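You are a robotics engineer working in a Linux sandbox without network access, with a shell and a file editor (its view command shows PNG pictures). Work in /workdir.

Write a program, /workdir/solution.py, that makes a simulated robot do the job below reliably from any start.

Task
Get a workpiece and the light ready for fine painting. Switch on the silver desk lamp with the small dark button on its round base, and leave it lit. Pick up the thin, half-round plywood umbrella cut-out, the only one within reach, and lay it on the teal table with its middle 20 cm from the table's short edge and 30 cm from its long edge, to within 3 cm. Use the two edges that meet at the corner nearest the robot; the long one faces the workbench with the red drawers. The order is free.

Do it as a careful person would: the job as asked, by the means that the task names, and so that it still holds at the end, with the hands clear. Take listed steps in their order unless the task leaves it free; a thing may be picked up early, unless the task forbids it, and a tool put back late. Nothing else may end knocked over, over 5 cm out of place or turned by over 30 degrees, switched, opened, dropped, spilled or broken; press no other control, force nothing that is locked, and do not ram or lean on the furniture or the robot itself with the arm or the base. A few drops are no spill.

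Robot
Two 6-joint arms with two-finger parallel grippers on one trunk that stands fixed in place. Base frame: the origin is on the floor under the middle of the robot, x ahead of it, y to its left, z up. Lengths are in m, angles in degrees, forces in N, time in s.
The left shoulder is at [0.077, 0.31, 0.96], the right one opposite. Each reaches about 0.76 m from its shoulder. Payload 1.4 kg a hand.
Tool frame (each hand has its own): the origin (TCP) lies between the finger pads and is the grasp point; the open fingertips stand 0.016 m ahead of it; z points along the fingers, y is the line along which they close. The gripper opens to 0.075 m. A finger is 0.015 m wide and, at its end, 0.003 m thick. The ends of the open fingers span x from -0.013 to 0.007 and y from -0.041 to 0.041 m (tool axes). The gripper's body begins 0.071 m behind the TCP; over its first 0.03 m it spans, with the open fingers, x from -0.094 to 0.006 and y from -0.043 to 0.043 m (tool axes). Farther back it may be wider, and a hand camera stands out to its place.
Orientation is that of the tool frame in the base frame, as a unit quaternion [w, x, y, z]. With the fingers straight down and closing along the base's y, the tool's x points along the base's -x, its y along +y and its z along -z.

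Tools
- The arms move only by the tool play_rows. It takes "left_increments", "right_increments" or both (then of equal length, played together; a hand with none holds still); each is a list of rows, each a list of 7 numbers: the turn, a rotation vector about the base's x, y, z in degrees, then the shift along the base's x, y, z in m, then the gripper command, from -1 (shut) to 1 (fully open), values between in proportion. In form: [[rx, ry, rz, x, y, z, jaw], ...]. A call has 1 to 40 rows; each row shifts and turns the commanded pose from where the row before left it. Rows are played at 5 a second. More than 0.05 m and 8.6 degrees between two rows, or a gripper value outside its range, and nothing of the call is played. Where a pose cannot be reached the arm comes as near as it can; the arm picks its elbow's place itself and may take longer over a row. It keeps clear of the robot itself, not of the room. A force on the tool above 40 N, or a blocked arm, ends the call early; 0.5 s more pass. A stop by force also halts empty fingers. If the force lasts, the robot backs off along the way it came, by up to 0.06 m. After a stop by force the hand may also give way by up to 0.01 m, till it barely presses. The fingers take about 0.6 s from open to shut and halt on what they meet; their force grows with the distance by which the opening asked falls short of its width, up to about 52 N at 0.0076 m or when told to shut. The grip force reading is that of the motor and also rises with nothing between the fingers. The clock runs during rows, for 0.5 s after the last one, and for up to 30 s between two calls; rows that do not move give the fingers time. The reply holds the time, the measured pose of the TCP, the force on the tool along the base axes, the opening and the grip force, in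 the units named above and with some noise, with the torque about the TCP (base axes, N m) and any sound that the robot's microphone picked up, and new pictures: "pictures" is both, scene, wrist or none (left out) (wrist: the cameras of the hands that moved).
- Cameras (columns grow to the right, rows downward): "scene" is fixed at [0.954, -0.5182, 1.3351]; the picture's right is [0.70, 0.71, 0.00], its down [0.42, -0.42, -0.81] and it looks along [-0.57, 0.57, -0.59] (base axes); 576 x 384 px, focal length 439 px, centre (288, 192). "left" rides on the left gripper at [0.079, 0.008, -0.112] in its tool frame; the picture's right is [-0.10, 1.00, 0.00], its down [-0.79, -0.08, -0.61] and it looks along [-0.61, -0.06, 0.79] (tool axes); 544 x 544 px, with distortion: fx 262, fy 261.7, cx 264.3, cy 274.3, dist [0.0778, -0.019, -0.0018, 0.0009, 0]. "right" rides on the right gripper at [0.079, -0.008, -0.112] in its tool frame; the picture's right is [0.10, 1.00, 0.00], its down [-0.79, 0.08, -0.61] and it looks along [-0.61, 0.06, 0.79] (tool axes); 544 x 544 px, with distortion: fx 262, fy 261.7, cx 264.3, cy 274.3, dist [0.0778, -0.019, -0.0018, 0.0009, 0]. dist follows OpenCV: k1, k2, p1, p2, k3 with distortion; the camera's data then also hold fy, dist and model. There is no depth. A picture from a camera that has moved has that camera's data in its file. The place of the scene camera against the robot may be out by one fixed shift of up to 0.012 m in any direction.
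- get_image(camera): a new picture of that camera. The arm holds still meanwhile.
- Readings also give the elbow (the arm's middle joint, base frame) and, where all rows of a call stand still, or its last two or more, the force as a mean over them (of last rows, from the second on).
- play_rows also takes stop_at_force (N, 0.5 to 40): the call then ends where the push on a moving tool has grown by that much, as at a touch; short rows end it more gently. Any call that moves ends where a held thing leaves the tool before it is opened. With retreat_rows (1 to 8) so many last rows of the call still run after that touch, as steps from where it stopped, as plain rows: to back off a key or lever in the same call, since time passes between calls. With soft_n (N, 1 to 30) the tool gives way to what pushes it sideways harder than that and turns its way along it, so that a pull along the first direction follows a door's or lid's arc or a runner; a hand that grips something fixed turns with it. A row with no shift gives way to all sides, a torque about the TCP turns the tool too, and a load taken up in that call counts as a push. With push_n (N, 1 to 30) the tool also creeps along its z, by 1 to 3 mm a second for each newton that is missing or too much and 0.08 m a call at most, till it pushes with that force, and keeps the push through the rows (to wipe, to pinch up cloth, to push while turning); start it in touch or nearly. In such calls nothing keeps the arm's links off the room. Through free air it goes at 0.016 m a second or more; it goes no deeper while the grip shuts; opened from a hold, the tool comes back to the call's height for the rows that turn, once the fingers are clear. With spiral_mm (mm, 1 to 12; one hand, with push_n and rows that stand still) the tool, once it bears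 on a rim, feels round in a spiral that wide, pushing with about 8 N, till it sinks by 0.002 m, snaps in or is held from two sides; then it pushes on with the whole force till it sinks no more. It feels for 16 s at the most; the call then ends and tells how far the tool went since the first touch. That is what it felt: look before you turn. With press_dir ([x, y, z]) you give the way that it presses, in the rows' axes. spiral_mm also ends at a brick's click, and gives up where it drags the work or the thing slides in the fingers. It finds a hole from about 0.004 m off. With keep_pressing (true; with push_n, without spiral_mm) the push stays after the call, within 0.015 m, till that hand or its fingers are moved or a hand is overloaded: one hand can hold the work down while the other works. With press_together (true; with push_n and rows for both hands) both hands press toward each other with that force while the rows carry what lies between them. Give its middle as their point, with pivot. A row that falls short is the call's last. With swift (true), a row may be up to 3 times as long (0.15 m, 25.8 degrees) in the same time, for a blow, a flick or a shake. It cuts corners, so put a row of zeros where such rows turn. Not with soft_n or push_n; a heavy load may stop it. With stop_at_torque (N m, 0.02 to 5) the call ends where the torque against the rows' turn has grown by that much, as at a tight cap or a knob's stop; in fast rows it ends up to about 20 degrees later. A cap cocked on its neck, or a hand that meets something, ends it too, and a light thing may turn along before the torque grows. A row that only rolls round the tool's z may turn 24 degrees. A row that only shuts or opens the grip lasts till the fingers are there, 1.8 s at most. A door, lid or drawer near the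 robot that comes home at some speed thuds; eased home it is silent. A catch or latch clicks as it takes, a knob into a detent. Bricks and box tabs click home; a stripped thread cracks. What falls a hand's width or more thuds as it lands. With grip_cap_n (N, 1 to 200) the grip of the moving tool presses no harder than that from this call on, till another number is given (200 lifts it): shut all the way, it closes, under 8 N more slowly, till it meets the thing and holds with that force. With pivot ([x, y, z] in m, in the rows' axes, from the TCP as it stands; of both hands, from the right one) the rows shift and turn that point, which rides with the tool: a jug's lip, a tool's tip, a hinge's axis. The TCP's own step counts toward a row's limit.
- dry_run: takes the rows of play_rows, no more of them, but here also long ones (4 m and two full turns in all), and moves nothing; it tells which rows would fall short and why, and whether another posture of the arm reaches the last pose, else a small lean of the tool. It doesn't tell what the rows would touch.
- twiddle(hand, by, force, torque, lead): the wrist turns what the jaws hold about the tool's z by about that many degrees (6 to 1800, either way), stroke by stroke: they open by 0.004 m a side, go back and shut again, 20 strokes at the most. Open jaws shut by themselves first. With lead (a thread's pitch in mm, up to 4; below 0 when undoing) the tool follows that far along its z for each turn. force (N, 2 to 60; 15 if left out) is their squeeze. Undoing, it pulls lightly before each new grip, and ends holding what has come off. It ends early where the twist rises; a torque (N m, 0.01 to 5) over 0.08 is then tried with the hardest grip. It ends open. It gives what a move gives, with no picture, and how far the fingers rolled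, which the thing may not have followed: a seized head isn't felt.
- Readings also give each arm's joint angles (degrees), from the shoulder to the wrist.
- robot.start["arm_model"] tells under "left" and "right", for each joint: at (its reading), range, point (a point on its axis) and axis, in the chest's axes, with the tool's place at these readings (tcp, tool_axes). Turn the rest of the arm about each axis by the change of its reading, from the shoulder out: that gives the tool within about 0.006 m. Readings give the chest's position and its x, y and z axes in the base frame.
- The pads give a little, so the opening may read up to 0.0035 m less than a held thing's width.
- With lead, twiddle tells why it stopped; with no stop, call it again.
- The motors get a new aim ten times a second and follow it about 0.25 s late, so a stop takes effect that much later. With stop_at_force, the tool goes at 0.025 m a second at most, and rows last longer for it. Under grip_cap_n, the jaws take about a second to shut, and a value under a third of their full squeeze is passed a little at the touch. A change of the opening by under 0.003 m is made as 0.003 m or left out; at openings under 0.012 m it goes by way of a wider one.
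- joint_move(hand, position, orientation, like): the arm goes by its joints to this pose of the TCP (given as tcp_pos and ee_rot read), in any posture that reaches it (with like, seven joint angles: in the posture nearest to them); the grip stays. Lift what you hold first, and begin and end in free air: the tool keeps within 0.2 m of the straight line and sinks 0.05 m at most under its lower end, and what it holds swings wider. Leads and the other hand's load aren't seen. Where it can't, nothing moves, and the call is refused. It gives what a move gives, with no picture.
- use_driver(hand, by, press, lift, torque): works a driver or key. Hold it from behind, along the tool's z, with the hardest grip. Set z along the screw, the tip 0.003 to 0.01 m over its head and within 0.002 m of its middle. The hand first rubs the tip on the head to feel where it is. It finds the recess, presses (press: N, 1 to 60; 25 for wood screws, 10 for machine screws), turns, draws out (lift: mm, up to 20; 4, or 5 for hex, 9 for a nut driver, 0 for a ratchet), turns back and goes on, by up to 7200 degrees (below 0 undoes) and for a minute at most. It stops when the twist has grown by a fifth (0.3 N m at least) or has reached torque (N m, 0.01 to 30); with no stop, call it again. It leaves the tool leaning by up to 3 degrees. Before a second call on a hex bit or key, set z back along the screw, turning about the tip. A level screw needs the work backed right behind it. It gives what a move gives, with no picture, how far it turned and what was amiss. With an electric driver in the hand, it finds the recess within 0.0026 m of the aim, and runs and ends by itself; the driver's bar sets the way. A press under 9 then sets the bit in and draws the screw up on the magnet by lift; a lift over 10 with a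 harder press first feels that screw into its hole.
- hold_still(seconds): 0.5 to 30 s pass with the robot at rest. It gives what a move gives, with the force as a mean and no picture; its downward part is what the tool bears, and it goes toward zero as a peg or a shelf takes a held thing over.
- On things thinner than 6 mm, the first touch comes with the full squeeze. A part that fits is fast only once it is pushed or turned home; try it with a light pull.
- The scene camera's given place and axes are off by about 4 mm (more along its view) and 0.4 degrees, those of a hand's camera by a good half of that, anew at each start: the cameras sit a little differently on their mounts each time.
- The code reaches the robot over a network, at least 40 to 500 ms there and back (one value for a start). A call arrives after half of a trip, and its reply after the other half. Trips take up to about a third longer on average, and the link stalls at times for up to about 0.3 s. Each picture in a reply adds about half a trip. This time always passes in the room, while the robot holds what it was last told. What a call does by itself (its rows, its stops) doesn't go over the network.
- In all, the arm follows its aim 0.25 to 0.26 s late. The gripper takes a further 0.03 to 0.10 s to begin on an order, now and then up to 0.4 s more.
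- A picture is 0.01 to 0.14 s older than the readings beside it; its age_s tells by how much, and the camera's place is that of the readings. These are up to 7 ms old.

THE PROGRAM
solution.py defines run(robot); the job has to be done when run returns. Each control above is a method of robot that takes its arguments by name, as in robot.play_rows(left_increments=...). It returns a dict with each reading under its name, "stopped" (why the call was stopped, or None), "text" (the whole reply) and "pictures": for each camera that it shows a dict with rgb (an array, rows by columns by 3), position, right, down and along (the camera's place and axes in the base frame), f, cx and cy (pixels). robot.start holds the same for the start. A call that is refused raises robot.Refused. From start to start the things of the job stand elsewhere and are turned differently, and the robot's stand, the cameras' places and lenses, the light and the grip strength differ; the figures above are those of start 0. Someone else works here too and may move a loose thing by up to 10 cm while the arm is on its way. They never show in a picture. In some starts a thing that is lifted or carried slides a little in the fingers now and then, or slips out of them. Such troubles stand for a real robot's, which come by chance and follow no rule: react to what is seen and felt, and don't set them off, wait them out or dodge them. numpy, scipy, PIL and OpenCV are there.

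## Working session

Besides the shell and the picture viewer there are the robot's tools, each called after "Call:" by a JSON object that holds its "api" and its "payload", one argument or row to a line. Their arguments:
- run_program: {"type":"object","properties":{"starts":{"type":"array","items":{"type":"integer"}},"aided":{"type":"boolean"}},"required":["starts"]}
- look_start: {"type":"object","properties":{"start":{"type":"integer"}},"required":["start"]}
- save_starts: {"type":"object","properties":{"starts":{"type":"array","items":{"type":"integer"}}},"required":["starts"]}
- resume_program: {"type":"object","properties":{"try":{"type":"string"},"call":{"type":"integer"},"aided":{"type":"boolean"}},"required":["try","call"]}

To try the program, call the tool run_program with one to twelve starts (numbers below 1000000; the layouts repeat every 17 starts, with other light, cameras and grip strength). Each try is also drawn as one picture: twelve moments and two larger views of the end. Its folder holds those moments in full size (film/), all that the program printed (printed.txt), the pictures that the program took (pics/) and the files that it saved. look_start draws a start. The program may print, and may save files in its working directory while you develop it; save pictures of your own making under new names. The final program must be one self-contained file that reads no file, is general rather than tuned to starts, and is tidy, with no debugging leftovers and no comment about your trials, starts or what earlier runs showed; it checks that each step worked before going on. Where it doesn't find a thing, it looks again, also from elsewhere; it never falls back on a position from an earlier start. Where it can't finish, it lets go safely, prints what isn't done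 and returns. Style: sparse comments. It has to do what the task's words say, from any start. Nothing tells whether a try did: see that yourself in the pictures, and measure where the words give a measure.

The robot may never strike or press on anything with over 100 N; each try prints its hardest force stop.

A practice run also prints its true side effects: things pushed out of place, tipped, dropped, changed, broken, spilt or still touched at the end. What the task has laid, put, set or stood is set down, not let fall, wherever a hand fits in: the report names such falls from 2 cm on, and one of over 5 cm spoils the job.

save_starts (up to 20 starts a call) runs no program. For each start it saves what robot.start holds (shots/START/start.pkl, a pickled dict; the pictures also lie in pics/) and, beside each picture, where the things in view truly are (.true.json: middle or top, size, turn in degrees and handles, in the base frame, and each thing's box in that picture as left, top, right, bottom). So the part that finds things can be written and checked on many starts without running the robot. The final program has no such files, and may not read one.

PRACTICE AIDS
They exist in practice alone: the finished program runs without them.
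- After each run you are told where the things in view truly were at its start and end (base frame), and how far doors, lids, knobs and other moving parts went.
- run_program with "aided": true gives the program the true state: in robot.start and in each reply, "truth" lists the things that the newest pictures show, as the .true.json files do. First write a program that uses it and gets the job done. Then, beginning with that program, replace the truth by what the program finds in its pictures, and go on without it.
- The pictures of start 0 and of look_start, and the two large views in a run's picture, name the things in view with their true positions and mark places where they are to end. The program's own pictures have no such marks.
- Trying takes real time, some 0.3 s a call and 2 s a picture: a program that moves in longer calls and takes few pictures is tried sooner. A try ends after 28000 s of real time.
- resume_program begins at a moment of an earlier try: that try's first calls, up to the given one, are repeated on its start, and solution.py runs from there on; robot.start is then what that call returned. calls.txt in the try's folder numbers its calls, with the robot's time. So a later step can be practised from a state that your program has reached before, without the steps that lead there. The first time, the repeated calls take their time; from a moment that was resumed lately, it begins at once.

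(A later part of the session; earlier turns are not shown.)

Call:
{"api": "run_program", "payload": {
  "starts": [3001,3002,3003,3004,3005,3006,3007,3008,3009,3010,3011,3012],
  "aided": false
}}

```text
start 3001: the program ran to its end; ended at 98 s after 59 calls; force stops 0; side effects: none; picture: runs/033_start3001/film.png
truly, at the start (base frame, m): desk lamp switch middle [0.333, 0.143, 0.782], slid to -0.0 (shut 0.0, open 0.002); wooden umbrella middle [0.603, -0.082, 0.761], turned 45.0 degrees; craft table middle [1.426, 0.413, 0.739], turned 45.0 degrees; desk lamp middle [0.395, 0.085, 0.988], turned 80.0 degrees; desk lamp cord middle [0.475, 0.277, 0.768]; desk lamp plug middle [0.553, 0.366, 0.845], turned 45.0 degrees; art brush middle [0.712, -0.114, 0.853], turned 44.0 degrees; art brush middle [0.721, -0.123, 0.853], turned 46.0 degrees; ink pad middle [0.672, -0.248, 0.768], turned 45.0 degrees; brush pot middle [0.728, -0.106, 0.818], turned 45.0 degrees; water jug middle [0.742, 0.078, 0.865], turned -115.0 degrees; glue bottle middle [0.75, 0.254, 0.847], turned 55.0 degrees
truly, at the end (base frame, m): desk lamp switch middle [0.333, 0.143, 0.782], slid to -0.0 (shut 0.0, open 0.002); wooden umbrella middle [0.525, 0.045, 0.761], turned 46.0 degrees; craft table middle [1.426, 0.413, 0.739], turned 45.0 degrees; desk lamp middle [0.395, 0.085, 0.988], turned 80.0 degrees; desk lamp cord middle [0.475, 0.277, 0.768]; desk lamp plug middle [0.553, 0.366, 0.845], turned 45.0 degrees; art brush middle [0.712, -0.114, 0.853], turned 43.0 degrees; art brush middle [0.721, -0.123, 0.853], turned 47.0 degrees; brush pot middle [0.728, -0.106, 0.818], turned 45.0 degrees; ink pad middle [0.672, -0.248, 0.768], turned 45.0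 degrees; glue bottle middle [0.75, 0.254, 0.847], turned 55.0 degrees; water jug middle [0.742, 0.078, 0.865], turned -115.0 degrees; ball of twine middle [0.728, 0.417, 0.795], turned 45.0 degrees
truly, parts that move: desk lamp switch slides from 0 (shut) to 2 (open) mm: -0 at the start, -0 to 1.3 on the way, -0 at the end
The cut-out lies 20.1 cm from the short edge and 29.6 cm from the long edge.
The lamp is lit.

start 3002: the program ran to its end; ended at 90 s after 51 calls; force stops 0; side effects: none; picture: runs/033_start3002/film.png
truly, at the start (base frame, m): desk lamp switch middle [0.368, 0.037, 0.782], slid to -0.0 (shut 0.0, open 0.002); wooden umbrella middle [0.583, -0.261, 0.761], turned 45.0 degrees; craft table middle [1.461, 0.307, 0.739], turned 45.0 degrees; desk lamp middle [0.431, -0.021, 0.988], turned 80.0 degrees; desk lamp cord middle [0.511, 0.171, 0.768]; desk lamp plug middle [0.588, 0.26, 0.845], turned 45.0 degrees; art brush middle [0.747, -0.22, 0.853], turned 44.0 degrees; art brush middle [0.756, -0.229, 0.853], turned 46.0 degrees; brush pot middle [0.764, -0.212, 0.818], turned 45.0 degrees
truly, at the end (base frame, m): desk lamp switch middle [0.368, 0.037, 0.782], slid to -0.0 (shut 0.0, open 0.002); wooden umbrella middle [0.563, -0.063, 0.761], turned 46.0 degrees; craft table middle [1.461, 0.307, 0.739], turned 45.0 degrees; desk lamp middle [0.431, -0.021, 0.988], turned 80.0 degrees; desk lamp cord middle [0.511, 0.171, 0.768]; desk lamp plug middle [0.588, 0.26, 0.845], turned 45.0 degrees; art brush middle [0.747, -0.22, 0.853], turned 43.0 degrees; art brush middle [0.756, -0.229, 0.853], turned 47.0 degrees; brush pot middle [0.764, -0.212, 0.818], turned 45.0 degrees; ink pad middle [0.707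, -0.354, 0.768], turned 45.0 degrees; glue bottle middle [0.785, 0.148, 0.847], turned 55.0 degrees; water jug middle [0.778, -0.028, 0.865], turned -115.0 degrees; ball of twine middle [0.764, 0.311, 0.795], turned 45.0 degrees
truly, parts that move: desk lamp switch slides from 0 (shut) to 2 (open) mm: -0 at the start, -0 to 1.8 on the way, -0 at the end
The cut-out lies 20.1 cm from the short edge and 29.8 cm from the long edge.
The lamp is lit.

start 3003: the program ran to its end; ended at 95 s after 51 calls; force stops 0; side effects: none; picture: runs/033_start3003/film.png
truly, at the start (base frame, m): desk lamp switch middle [0.333, 0.143, 0.782], slid to -0.0 (shut 0.0, open 0.002); wooden umbrella middle [0.569, -0.159, 0.761], turned 45.0 degrees; craft table middle [1.426, 0.413, 0.739], turned 45.0 degrees; desk lamp middle [0.395, 0.085, 0.988], turned 80.0 degrees; desk lamp cord middle [0.475, 0.277, 0.768]; desk lamp plug middle [0.553, 0.366, 0.845], turned 45.0 degrees; art brush middle [0.712, -0.114, 0.853], turned 44.0 degrees; art brush middle [0.721, -0.123, 0.853], turned 46.0 degrees; brush pot middle [0.728, -0.106, 0.818], turned 45.0 degrees; ink pad middle [0.672, -0.248, 0.768], turned 45.0 degrees
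truly, at the end (base frame, m): desk lamp switch middle [0.333, 0.143, 0.782], slid to -0.0 (shut 0.0, open 0.002); wooden umbrella middle [0.528, 0.042, 0.761], turned 44.0 degrees; craft table middle [1.426, 0.413, 0.739], turned 45.0 degrees; desk lamp middle [0.395, 0.085, 0.988], turned 80.0 degrees; desk lamp cord middle [0.475, 0.277, 0.768]; desk lamp plug middle [0.553, 0.366, 0.845], turned 45.0 degrees; art brush middle [0.712, -0.114, 0.853], turned 43.0 degrees; art brush middle [0.721, -0.123, 0.853], turned 47.0 degrees; brush pot middle [0.728, -0.106, 0.818], turned 45.0 degrees; ink pad middle [0.672, -0.248, 0.768], turned 45.0 degrees; glue bottle middle [0.75, 0.254, 0.847], turned 55.0 degrees; water jug middle [0.742, 0.078, 0.865], turned -115.0 degrees
truly, parts that move: desk lamp switch slides from 0 (shut) to 2 (open) mm: -0 at the start, -0 to 0.8 on the way, -0 at the end
The cut-out lies 20.1 cm from the short edge and 30.0 cm from the long edge.
The lamp is lit.

start 3004: the program ran to its end; ended at 91 s after 49 calls; force stops 0; side effects: none; picture: runs/033_start3004/film.png
truly, at the start (base frame, m): desk lamp switch middle [0.368, 0.108, 0.782], slid to -0.0 (shut 0.0, open 0.002); wooden umbrella middle [0.588, -0.187, 0.761], turned 45.0 degrees; craft table middle [1.461, 0.377, 0.739], turned 45.0 degrees; desk lamp middle [0.431, 0.05, 0.988], turned 80.0 degrees; desk lamp cord middle [0.511, 0.241, 0.768]; desk lamp plug middle [0.588, 0.331, 0.845], turned 45.0 degrees; water jug middle [0.778, 0.042, 0.865], turned -115.0 degrees; glue bottle middle [0.785, 0.219, 0.847], turned 55.0 degrees
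truly, at the end (base frame, m): desk lamp switch middle [0.368, 0.108, 0.782], slid to -0.0 (shut 0.0, open 0.002); wooden umbrella middle [0.548, -0.001, 0.761], turned 43.0 degrees; craft table middle [1.461, 0.377, 0.739], turned 45.0 degrees; desk lamp middle [0.431, 0.05, 0.988], turned 80.0 degrees; desk lamp cord middle [0.511, 0.241, 0.768]; desk lamp plug middle [0.588, 0.331, 0.845], turned 45.0 degrees; art brush middle [0.747, -0.149, 0.853], turned 43.0 degrees; art brush middle [0.756, -0.158, 0.853], turned 47.0 degrees; brush pot middle [0.764, -0.142, 0.818], turned 45.0 degrees; ink pad middle [0.707, -0.283, 0.768], turned 45.0 degrees; glue bottle middle [0.785, 0.219, 0.847], turned 55.0 degrees; water jug middle [0.778, 0.042, 0.865], turned -115.0 degrees
truly, parts that move: desk lamp switch slides from 0 (shut) to 2 (open) mm: -0 at the start, -0 to 1.4 on the way, -0 at the end
The cut-out lies 18.5 cm from the short edge and 29.3 cm from the long edge.
The lamp is lit.

start 3005: the program ran to its end; ended at 107 s after 54 calls; force stops 0; side effects: none; picture: runs/033_start3005/film.png
truly, at the start (base frame, m): desk lamp switch middle [0.403, 0.143, 0.782], slid to -0.0 (shut 0.0, open 0.002); wooden umbrella middle [0.643, -0.122, 0.761], turned 45.0 degrees; craft table middle [1.496, 0.413, 0.739], turned 45.0 degrees; desk lamp middle [0.466, 0.085, 0.988], turned 80.0 degrees; desk lamp cord middle [0.546, 0.277, 0.768]; desk lamp plug middle [0.624, 0.366, 0.845], turned 45.0 degrees; glue bottle middle [0.82, 0.254, 0.847], turned 55.0 degrees; ball of twine middle [0.799, 0.417, 0.795], turned 45.0 degrees
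truly, at the end (base frame, m): desk lamp switch middle [0.403, 0.143, 0.782], slid to -0.0 (shut 0.0, open 0.002); wooden umbrella middle [0.602, 0.045, 0.761], turned 46.0 degrees; craft table middle [1.496, 0.413, 0.739], turned 45.0 degrees; desk lamp middle [0.466, 0.085, 0.988], turned 80.0 degrees; desk lamp cord middle [0.546, 0.277, 0.768]; desk lamp plug middle [0.624, 0.366, 0.845], turned 45.0 degrees; art brush middle [0.782, -0.114, 0.853], turned 43.0 degrees; art brush middle [0.791, -0.123, 0.853], turned 47.0 degrees; brush pot middle [0.799, -0.106, 0.818], turned 45.0 degrees; ink pad middle [0.743, -0.248, 0.768], turned 45.0 degrees; glue bottle middle [0.82, 0.254, 0.847], turned 55.0 degrees; water jug middle [0.813, 0.078, 0.865], turned -115.0 degrees; ball of twine middle [0.799, 0.417, 0.795], turned 45.0 degrees
truly, parts that move: desk lamp switch slides from 0 (shut) to 2 (open) mm: -0 at the start, -0 to 1.3 on the way, -0 at the end
The cut-out lies 20.6 cm from the short edge and 30.0 cm from the long edge.
The lamp is lit.

start 3006: the program ran to its end; ended at 84 s after 50 calls; force stops 0; side effects: none; picture: runs/033_start3006/film.png
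truly, at the start (base frame, m): desk lamp switch middle [0.368, 0.108, 0.782], slid to -0.0 (shut 0.0, open 0.002); wooden umbrella middle [0.576, -0.185, 0.761], turned 45.0 degrees; craft table middle [1.461, 0.377, 0.739], turned 45.0 degrees; desk lamp middle [0.431, 0.05, 0.988], turned 80.0 degrees; desk lamp cord middle [0.511, 0.241, 0.768]; desk lamp plug middle [0.588, 0.331, 0.845], turned 45.0 degrees; water jug middle [0.778, 0.042, 0.865], turned -115.0 degrees; glue bottle middle [0.785, 0.219, 0.847], turned 55.0 degrees
truly, at the end (base frame, m): desk lamp switch middle [0.368, 0.108, 0.782], slid to -0.0 (shut 0.0, open 0.002); wooden umbrella middle [0.555, 0.004, 0.761], turned 45.0 degrees; craft table middle [1.461, 0.377, 0.739], turned 45.0 degrees; desk lamp middle [0.431, 0.05, 0.988], turned 80.0 degrees; desk lamp cord middle [0.511, 0.241, 0.768]; desk lamp plug middle [0.588, 0.331, 0.845], turned 45.0 degrees; art brush middle [0.747, -0.149, 0.853], turned 43.0 degrees; art brush middle [0.756, -0.158, 0.853], turned 47.0 degrees; brush pot middle [0.764, -0.142, 0.818], turned 45.0 degrees; ink pad middle [0.707, -0.283, 0.768], turned 45.0 degrees; glue bottle middle [0.785, 0.219, 0.847], turned 55.0 degrees; water jug middle [0.778, 0.042, 0.865], turned -115.0 degrees; ball of twine middle [0.764, 0.382, 0.795], turned 45.0 degrees
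truly, parts that move: desk lamp switch slides from 0 (shut) to 2 (open) mm: -0 at the start, -0 to 2 on the way, -0 at the end
The cut-out lies 19.3 cm from the short edge and 29.6 cm from the long edge.
The lamp is lit.

start 3007: the program ran to its end; ended at 123 s after 69 calls; force stops 0; side effects: none; picture: runs/033_start3007/film.png
truly, at the start (base frame, m): desk lamp switch middle [0.332, 0.144, 0.782], slid to -0.0 (shut 0.0, open 0.002); wooden umbrella middle [0.576, -0.112, 0.761], turned 45.0 degrees; craft table middle [1.426, 0.413, 0.739], turned 45.0 degrees; desk lamp middle [0.395, 0.085, 0.988], turned 80.0 degrees; desk lamp cord middle [0.475, 0.277, 0.768]; desk lamp plug middle [0.553, 0.366, 0.845], turned 45.0 degrees; art brush middle [0.712, -0.114, 0.853], turned 44.0 degrees; art brush middle [0.721, -0.123, 0.853], turned 46.0 degrees; water jug middle [0.742, 0.078, 0.865], turned -115.0 degrees; brush pot middle [0.728, -0.106, 0.818], turned 45.0 degrees; glue bottle middle [0.75, 0.255, 0.847], turned 55.0 degrees; ink pad middle [0.672, -0.248, 0.768], turned 45.0 degrees
truly, at the end (base frame, m): desk lamp switch middle [0.332, 0.144, 0.782], slid to -0.0 (shut 0.0, open 0.002); wooden umbrella middle [0.54, 0.037, 0.761], turned 45.0 degrees; craft table middle [1.426, 0.413, 0.739], turned 45.0 degrees; desk lamp middle [0.395, 0.085, 0.988], turned 80.0 degrees; desk lamp cord middle [0.475, 0.277, 0.768]; desk lamp plug middle [0.553, 0.366, 0.845], turned 45.0 degrees; art brush middle [0.712, -0.114, 0.853], turned 43.0 degrees; art brush middle [0.721, -0.123, 0.853], turned 47.0 degrees; brush pot middle [0.728, -0.106, 0.818], turned 45.0 degrees; ink pad middle [0.672, -0.248, 0.768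], turned 45.0 degrees; glue bottle middle [0.75, 0.255, 0.847], turned 55.0 degrees; water jug middle [0.742, 0.078, 0.865], turned -115.0 degrees
truly, parts that move: desk lamp switch slides from 0 (shut) to 2 (open) mm: -0 at the start, -0 to 1 on the way, -0 at the end
Trying again: the cut-out is not seen lying flat.
The cut-out lies 20.6 cm from the short edge and 31.1 cm from the long edge.
The lamp is lit.

start 3008: the program ran to its end; ended at 116 s after 57 calls; force stops 0; side effects: none; picture: runs/033_start3008/film.png
truly, at the start (base frame, m): desk lamp switch middle [0.332, 0.144, 0.782], slid to -0.0 (shut 0.0, open 0.002); wooden umbrella middle [0.552, -0.158, 0.761], turned 45.0 degrees; craft table middle [1.426, 0.413, 0.739], turned 45.0 degrees; desk lamp middle [0.395, 0.085, 0.988], turned 80.0 degrees; desk lamp cord middle [0.475, 0.277, 0.768]; desk lamp plug middle [0.553, 0.366, 0.845], turned 45.0 degrees; art brush middle [0.712, -0.114, 0.853], turned 44.0 degrees; glue bottle middle [0.75, 0.255, 0.847], turned 55.0 degrees; water jug middle [0.742, 0.078, 0.865], turned -115.0 degrees; art brush middle [0.721, -0.123, 0.853], turned 46.0 degrees; brush pot middle [0.728, -0.106, 0.818], turned 45.0 degrees; ink pad middle [0.672, -0.248, 0.768], turned 45.0 degrees; ball of twine middle [0.728, 0.417, 0.795], turned 45.0 degrees
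truly, at the end (base frame, m): desk lamp switch middle [0.332, 0.143, 0.782], slid to -0.0 (shut 0.0, open 0.002); wooden umbrella middle [0.525, 0.043, 0.761], turned 46.0 degrees; craft table middle [1.426, 0.413, 0.739], turned 45.0 degrees; desk lamp middle [0.395, 0.085, 0.988], turned 80.0 degrees; desk lamp cord middle [0.475, 0.277, 0.768]; desk lamp plug middle [0.553, 0.366, 0.845], turned 45.0 degrees; art brush middle [0.712, -0.114, 0.853], turned 43.0 degrees; art brush middle [0.721, -0.123, 0.853], turned 47.0 degrees; brush pot middle [0.728, -0.106, 0.818], turned 45.0 degrees; ink pad middle [0.672, -0.248, 0.768], turned 45.0 degrees; glue bottle middle [0.75, 0.255, 0.847], turned 55.0 degrees; water jug middle [0.742, 0.078, 0.865], turned -115.0 degrees; ball of twine middle [0.728, 0.417, 0.795], turned 45.0 degrees
truly, parts that move: desk lamp switch slides from 0 (shut) to 2 (open) mm: -0 at the start, -0 to 1.8 on the way, -0 at the end
The cut-out lies 19.9 cm from the short edge and 29.9 cm from the long edge.
The lamp is lit.

start 3009: the program ran to its end; ended at 105 s after 58 calls; force stops 0; side effects: none; picture: runs/033_start3009/film.png
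truly, at the start (base frame, m): desk lamp switch middle [0.439, 0.108, 0.782], slid to -0.0 (shut 0.0, open 0.002); wooden umbrella middle [0.657, -0.201, 0.761], turned 45.0 degrees; craft table middle [1.532, 0.377, 0.739], turned 45.0 degrees; desk lamp middle [0.501, 0.05, 0.988], turned 80.0 degrees; desk lamp cord middle [0.581, 0.241, 0.768]
truly, at the end (base frame, m): desk lamp switch middle [0.439, 0.108, 0.782], slid to -0.0 (shut 0.0, open 0.002); wooden umbrella middle [0.64, 0.004, 0.761], turned 45.0 degrees; craft table middle [1.532, 0.377, 0.739], turned 45.0 degrees; desk lamp middle [0.501, 0.05, 0.988], turned 80.0 degrees; desk lamp cord middle [0.581, 0.241, 0.768]; desk lamp plug middle [0.659, 0.331, 0.845], turned 45.0 degrees; art brush middle [0.818, -0.149, 0.853], turned 43.0 degrees; art brush middle [0.827, -0.158, 0.853], turned 47.0 degrees; brush pot middle [0.834, -0.142, 0.818], turned 45.0 degrees; ink pad middle [0.778, -0.283, 0.768], turned 45.0 degrees; glue bottle middle [0.856, 0.219, 0.847], turned 55.0 degrees; water jug middle [0.849, 0.042, 0.865], turned -115.0 degrees; ball of twine middle [0.834, 0.382, 0.795], turned 45.0 degrees
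truly, parts that move: desk lamp switch slides from 0 (shut) to 2 (open) mm: -0 at the start, -0 to 1.9 on the way, -0 at the end
Trying again: the cut-out is not seen lying flat.
The cut-out lies 20.4 cm from the short edge and 30.5 cm from the long edge.
The lamp is lit.

start 3010: the program ran to its end; ended at 94 s after 50 calls; force stops 0; side effects: none; picture: runs/033_start3010/film.png
truly, at the start (base frame, m): desk lamp switch middle [0.403, 0.144, 0.782], slid to -0.0 (shut 0.0, open 0.002); wooden umbrella middle [0.607, -0.151, 0.761], turned 45.0 degrees; craft table middle [1.496, 0.413, 0.739], turned 45.0 degrees; desk lamp middle [0.466, 0.085, 0.988], turned 80.0 degrees; desk lamp cord middle [0.546, 0.277, 0.768]; desk lamp plug middle [0.624, 0.366, 0.845], turned 45.0 degrees
truly, at the end (base frame, m): desk lamp switch middle [0.403, 0.144, 0.782], slid to -0.0 (shut 0.0, open 0.002); wooden umbrella middle [0.596, 0.043, 0.761], turned 45.0 degrees; craft table middle [1.496, 0.413, 0.739], turned 45.0 degrees; desk lamp middle [0.466, 0.085, 0.988], turned 80.0 degrees; desk lamp cord middle [0.546, 0.277, 0.768]; desk lamp plug middle [0.624, 0.366, 0.845], turned 45.0 degrees; art brush middle [0.782, -0.114, 0.853], turned 43.0 degrees; art brush middle [0.791, -0.123, 0.853], turned 47.0 degrees; brush pot middle [0.799, -0.106, 0.818], turned 45.0 degrees; ink pad middle [0.743, -0.248, 0.768], turned 45.0 degrees; glue bottle middle [0.82, 0.255, 0.847], turned 55.0 degrees; water jug middle [0.813, 0.078, 0.865], turned -115.0 degrees
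truly, parts that move: desk lamp switch slides from 0 (shut) to 2 (open) mm: -0 at the start, -0 to 1 on the way, -0 at the end
The cut-out lies 20.0 cm from the short edge and 29.8 cm from the long edge.
The lamp is lit.

start 3011: the program ran to its end; ended at 86 s after 51 calls; force stops 0; side effects: none; picture: runs/033_start3011/film.png
truly, at the start (base frame, m): desk lamp switch middle [0.333, 0.143, 0.782], slid to -0.0 (shut 0.0, open 0.002); wooden umbrella middle [0.563, -0.134, 0.761], turned 45.0 degrees; craft table middle [1.426, 0.413, 0.739], turned 45.0 degrees; desk lamp middle [0.395, 0.085, 0.988], turned 80.0 degrees; desk lamp cord middle [0.475, 0.277, 0.768]; desk lamp plug middle [0.553, 0.366, 0.845], turned 45.0 degrees; art brush middle [0.712, -0.114, 0.853], turned 44.0 degrees; art brush middle [0.721, -0.123, 0.853], turned 46.0 degrees; glue bottle middle [0.75, 0.254, 0.847], turned 55.0 degrees; water jug middle [0.742, 0.078, 0.865], turned -115.0 degrees
truly, at the end (base frame, m): desk lamp switch middle [0.333, 0.143, 0.782], slid to -0.0 (shut 0.0, open 0.002); wooden umbrella middle [0.534, 0.044, 0.761], turned 46.0 degrees; craft table middle [1.426, 0.413, 0.739], turned 45.0 degrees; desk lamp middle [0.395, 0.085, 0.988], turned 80.0 degrees; desk lamp cord middle [0.475, 0.277, 0.768]; desk lamp plug middle [0.553, 0.366, 0.845], turned 45.0 degrees; art brush middle [0.712, -0.114, 0.853], turned 43.0 degrees; art brush middle [0.721, -0.123, 0.853], turned 47.0 degrees; brush pot middle [0.728, -0.106, 0.818], turned 45.0 degrees; ink pad middle [0.672, -0.248, 0.768], turned 45.0 degrees; glue bottle middle [0.75, 0.254, 0.847], turned 55.0 degrees; water jug middle [0.742, 0.078, 0.865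], turned -115.0 degrees; ball of twine middle [0.728, 0.417, 0.795], turned 45.0 degrees
truly, parts that move: desk lamp switch slides from 0 (shut) to 2 (open) mm: -0 at the start, -0 to 0.9 on the way, -0 at the end
The cut-out lies 20.7 cm from the short edge and 30.3 cm from the long edge.
The lamp is lit.

start 3012: the program ran to its end; ended at 126 s after 66 calls; force stops 0; side effects: none; picture: runs/033_start3012/film.png
truly, at the start (base frame, m): desk lamp switch middle [0.368, 0.108, 0.782], slid to -0.0 (shut 0.0, open 0.002); wooden umbrella middle [0.6, -0.154, 0.761], turned 45.0 degrees; craft table middle [1.461, 0.377, 0.739], turned 45.0 degrees; desk lamp cord middle [0.511, 0.241, 0.768]; desk lamp plug middle [0.588, 0.331, 0.845], turned 45.0 degrees; desk lamp middle [0.431, 0.05, 0.988], turned 80.0 degrees; ball of twine middle [0.764, 0.382, 0.795], turned 45.0 degrees; art brush middle [0.747, -0.149, 0.853], turned 44.0 degrees; glue bottle middle [0.785, 0.219, 0.847], turned 55.0 degrees; art brush middle [0.756, -0.158, 0.853], turned 46.0 degrees; ink pad middle [0.707, -0.283, 0.768], turned 45.0 degrees; brush pot middle [0.764, -0.142, 0.818], turned 45.0 degrees
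truly, at the end (base frame, m): desk lamp switch middle [0.368, 0.108, 0.782], slid to -0.0 (shut 0.0, open 0.002); wooden umbrella middle [0.556, 0.006, 0.761], turned 41.0 degrees; craft table middle [1.461, 0.377, 0.739], turned 45.0 degrees; desk lamp middle [0.431, 0.05, 0.988], turned 80.0 degrees; desk lamp cord middle [0.511, 0.241, 0.768]; desk lamp plug middle [0.588, 0.331, 0.845], turned 45.0 degrees; art brush middle [0.747, -0.149, 0.853], turned 43.0 degrees; art brush middle [0.756, -0.158, 0.853], turned 47.0 degrees; brush pot middle [0.764, -0.142, 0.818], turned 45.0 degrees; ink pad middle [0.707, -0.283, 0.768], turned 45.0 degrees; glue bottle middle [0.785, 0.219, 0.847], turned 55.0 degrees; water jug middle [0.778, 0.042, 0.865], turned -115.0 degrees
truly, parts that move: desk lamp switch slides from 0 (shut) to 2 (open) mm: -0 at the start, -0 to 1.1 on the way, -0 at the end
The cut-out lies 19.5 cm from the short edge and 29.3 cm from the long edge.
The lamp is lit.
```

```bash
cd /workdir; ls runs/033_start3001/film | tr '\n' ' '; cmp solution.py runs/033_start3001/solution.py && echo same; python3 - <<'E'
import numpy as np,cv2,glob
U=np.array([1,1])/2**.5;W=np.array([1,-1])/2**.5
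A,B,C,D,F=(1.426,.413),(1.461,.307),(1.461,.377),(1.496,.413),(1.532,.377)
T={3001:(A,.525,.045),3002:(B,.563,-.063),3003:(A,.528,.042),3004:(C,.548,-.001),3005:(D,.602,.045),3006:(C,.555,.004),3007:(A,.54,.037),3008:(A,.525,.043),3009:(F,.64,.004),3010:(D,.596,.043),3011:(A,.534,.044),3012:(C,.556,.006)}
ims=[]
for k,(t,x,y) in T.items():
    p=np.array([x,y])-(np.array(t)-1.1*U-.674*W);u,w=p@U,p@W
    print(k,'%.1f %.1f cm, off by %.1f cm'%(100*u,100*w,100*np.hypot(u-.2,w-.3)))
    im=cv2.imread(f'runs/033_start{k}/film.png')[400:600,970:1270].copy();cv2.putText(im,str(k),(230,15),0,.55,(0,255,255),2);ims.append(im)
top=np.vstack([np.hstack(ims[i:i+4]) for i in (0,4,8)])
row=[cv2.resize(cv2.imread([p for p in sorted(glob.glob(f'runs/033_start{k}/pics/*_right.png'))][i]),(300,300)) for k in (3007,3009) for i in (2,3)]
cv2.imwrite('out/a.png',np.vstack([top,np.hstack(row)]))
E
```

```text
00_0s.png 01_10s.png 02_22s.png 03_28s.png 04_42s.png 05_49s.png 06_63s.png 07_69s.png 08_82s.png 09_87s.png 10_98s.png 11_98s.png same
3001 20.3 29.7 cm, off by 0.4 cm
3002 20.3 30.1 cm, off by 0.3 cm
3003 20.3 30.1 cm, off by 0.3 cm
3004 18.7 29.6 cm, off by 1.4 cm
3005 20.8 30.2 cm, off by 0.8 cm
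3006 19.6 29.7 cm, off by 0.5 cm
3007 20.8 31.3 cm, off by 1.5 cm
3008 20.1 29.9 cm, off by 0.2 cm
3009 20.6 30.7 cm, off by 0.9 cm
3010 20.2 29.9 cm, off by 0.2 cm
3011 20.8 30.4 cm, off by 0.9 cm
3012 19.8 29.6 cm, off by 0.4 cm
```

View /workdir/out/a.png

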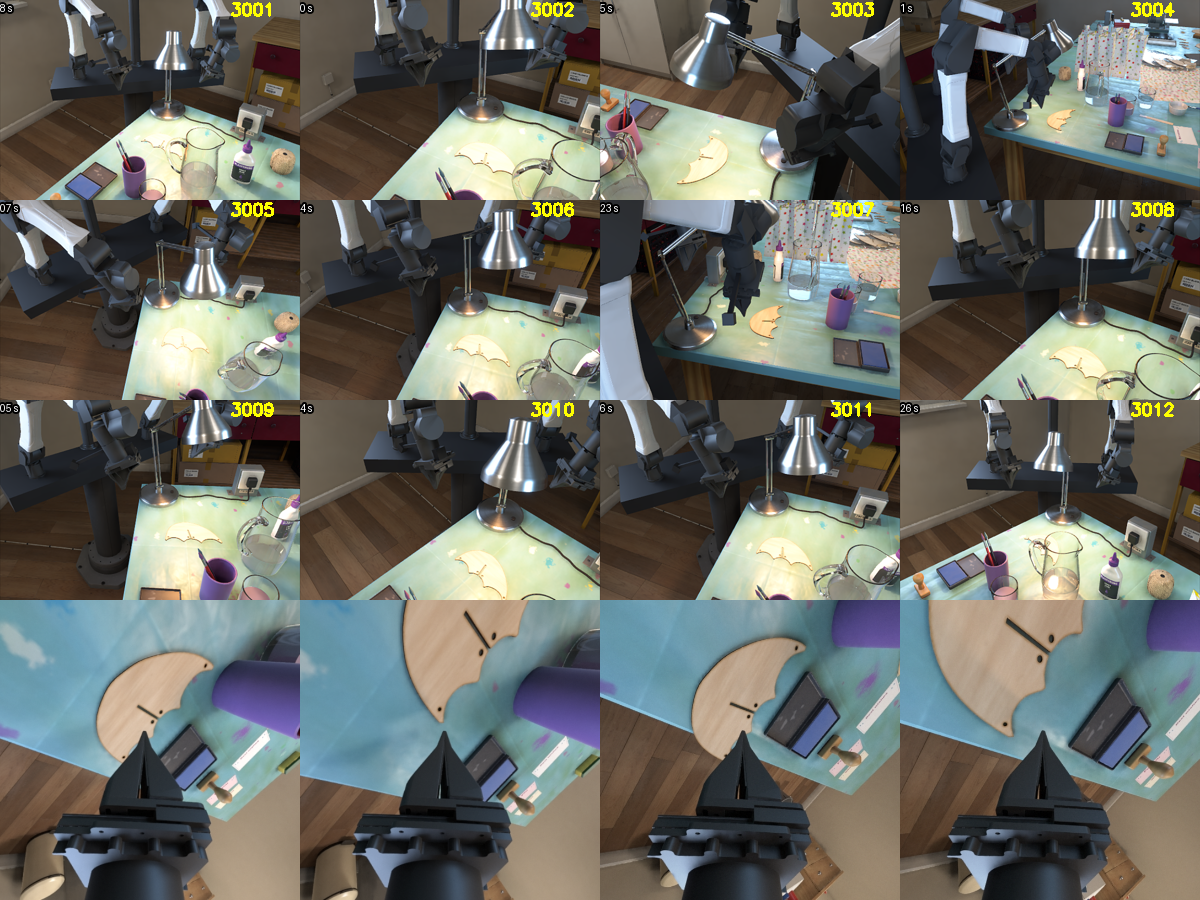

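```bash
cd /workdir; python3 - <<'E'
import numpy as np,cv2,glob
rows=[]
for k in (3004,3007):
    P=sorted(glob.glob(f'runs/033_start{k}/pics/*_right.png'));F=sorted(glob.glob(f'runs/033_start{k}/film/*.png'))
    rows.append(np.hstack([cv2.resize(cv2.imread(p),(390,260)) for p in (F[0],F[-1])]+[cv2.resize(cv2.imread(p),(260,260)) for p in P[-2:]]))
cv2.imwrite('out/a.png',np.vstack(rows))
E
```

```text
(no output)
```

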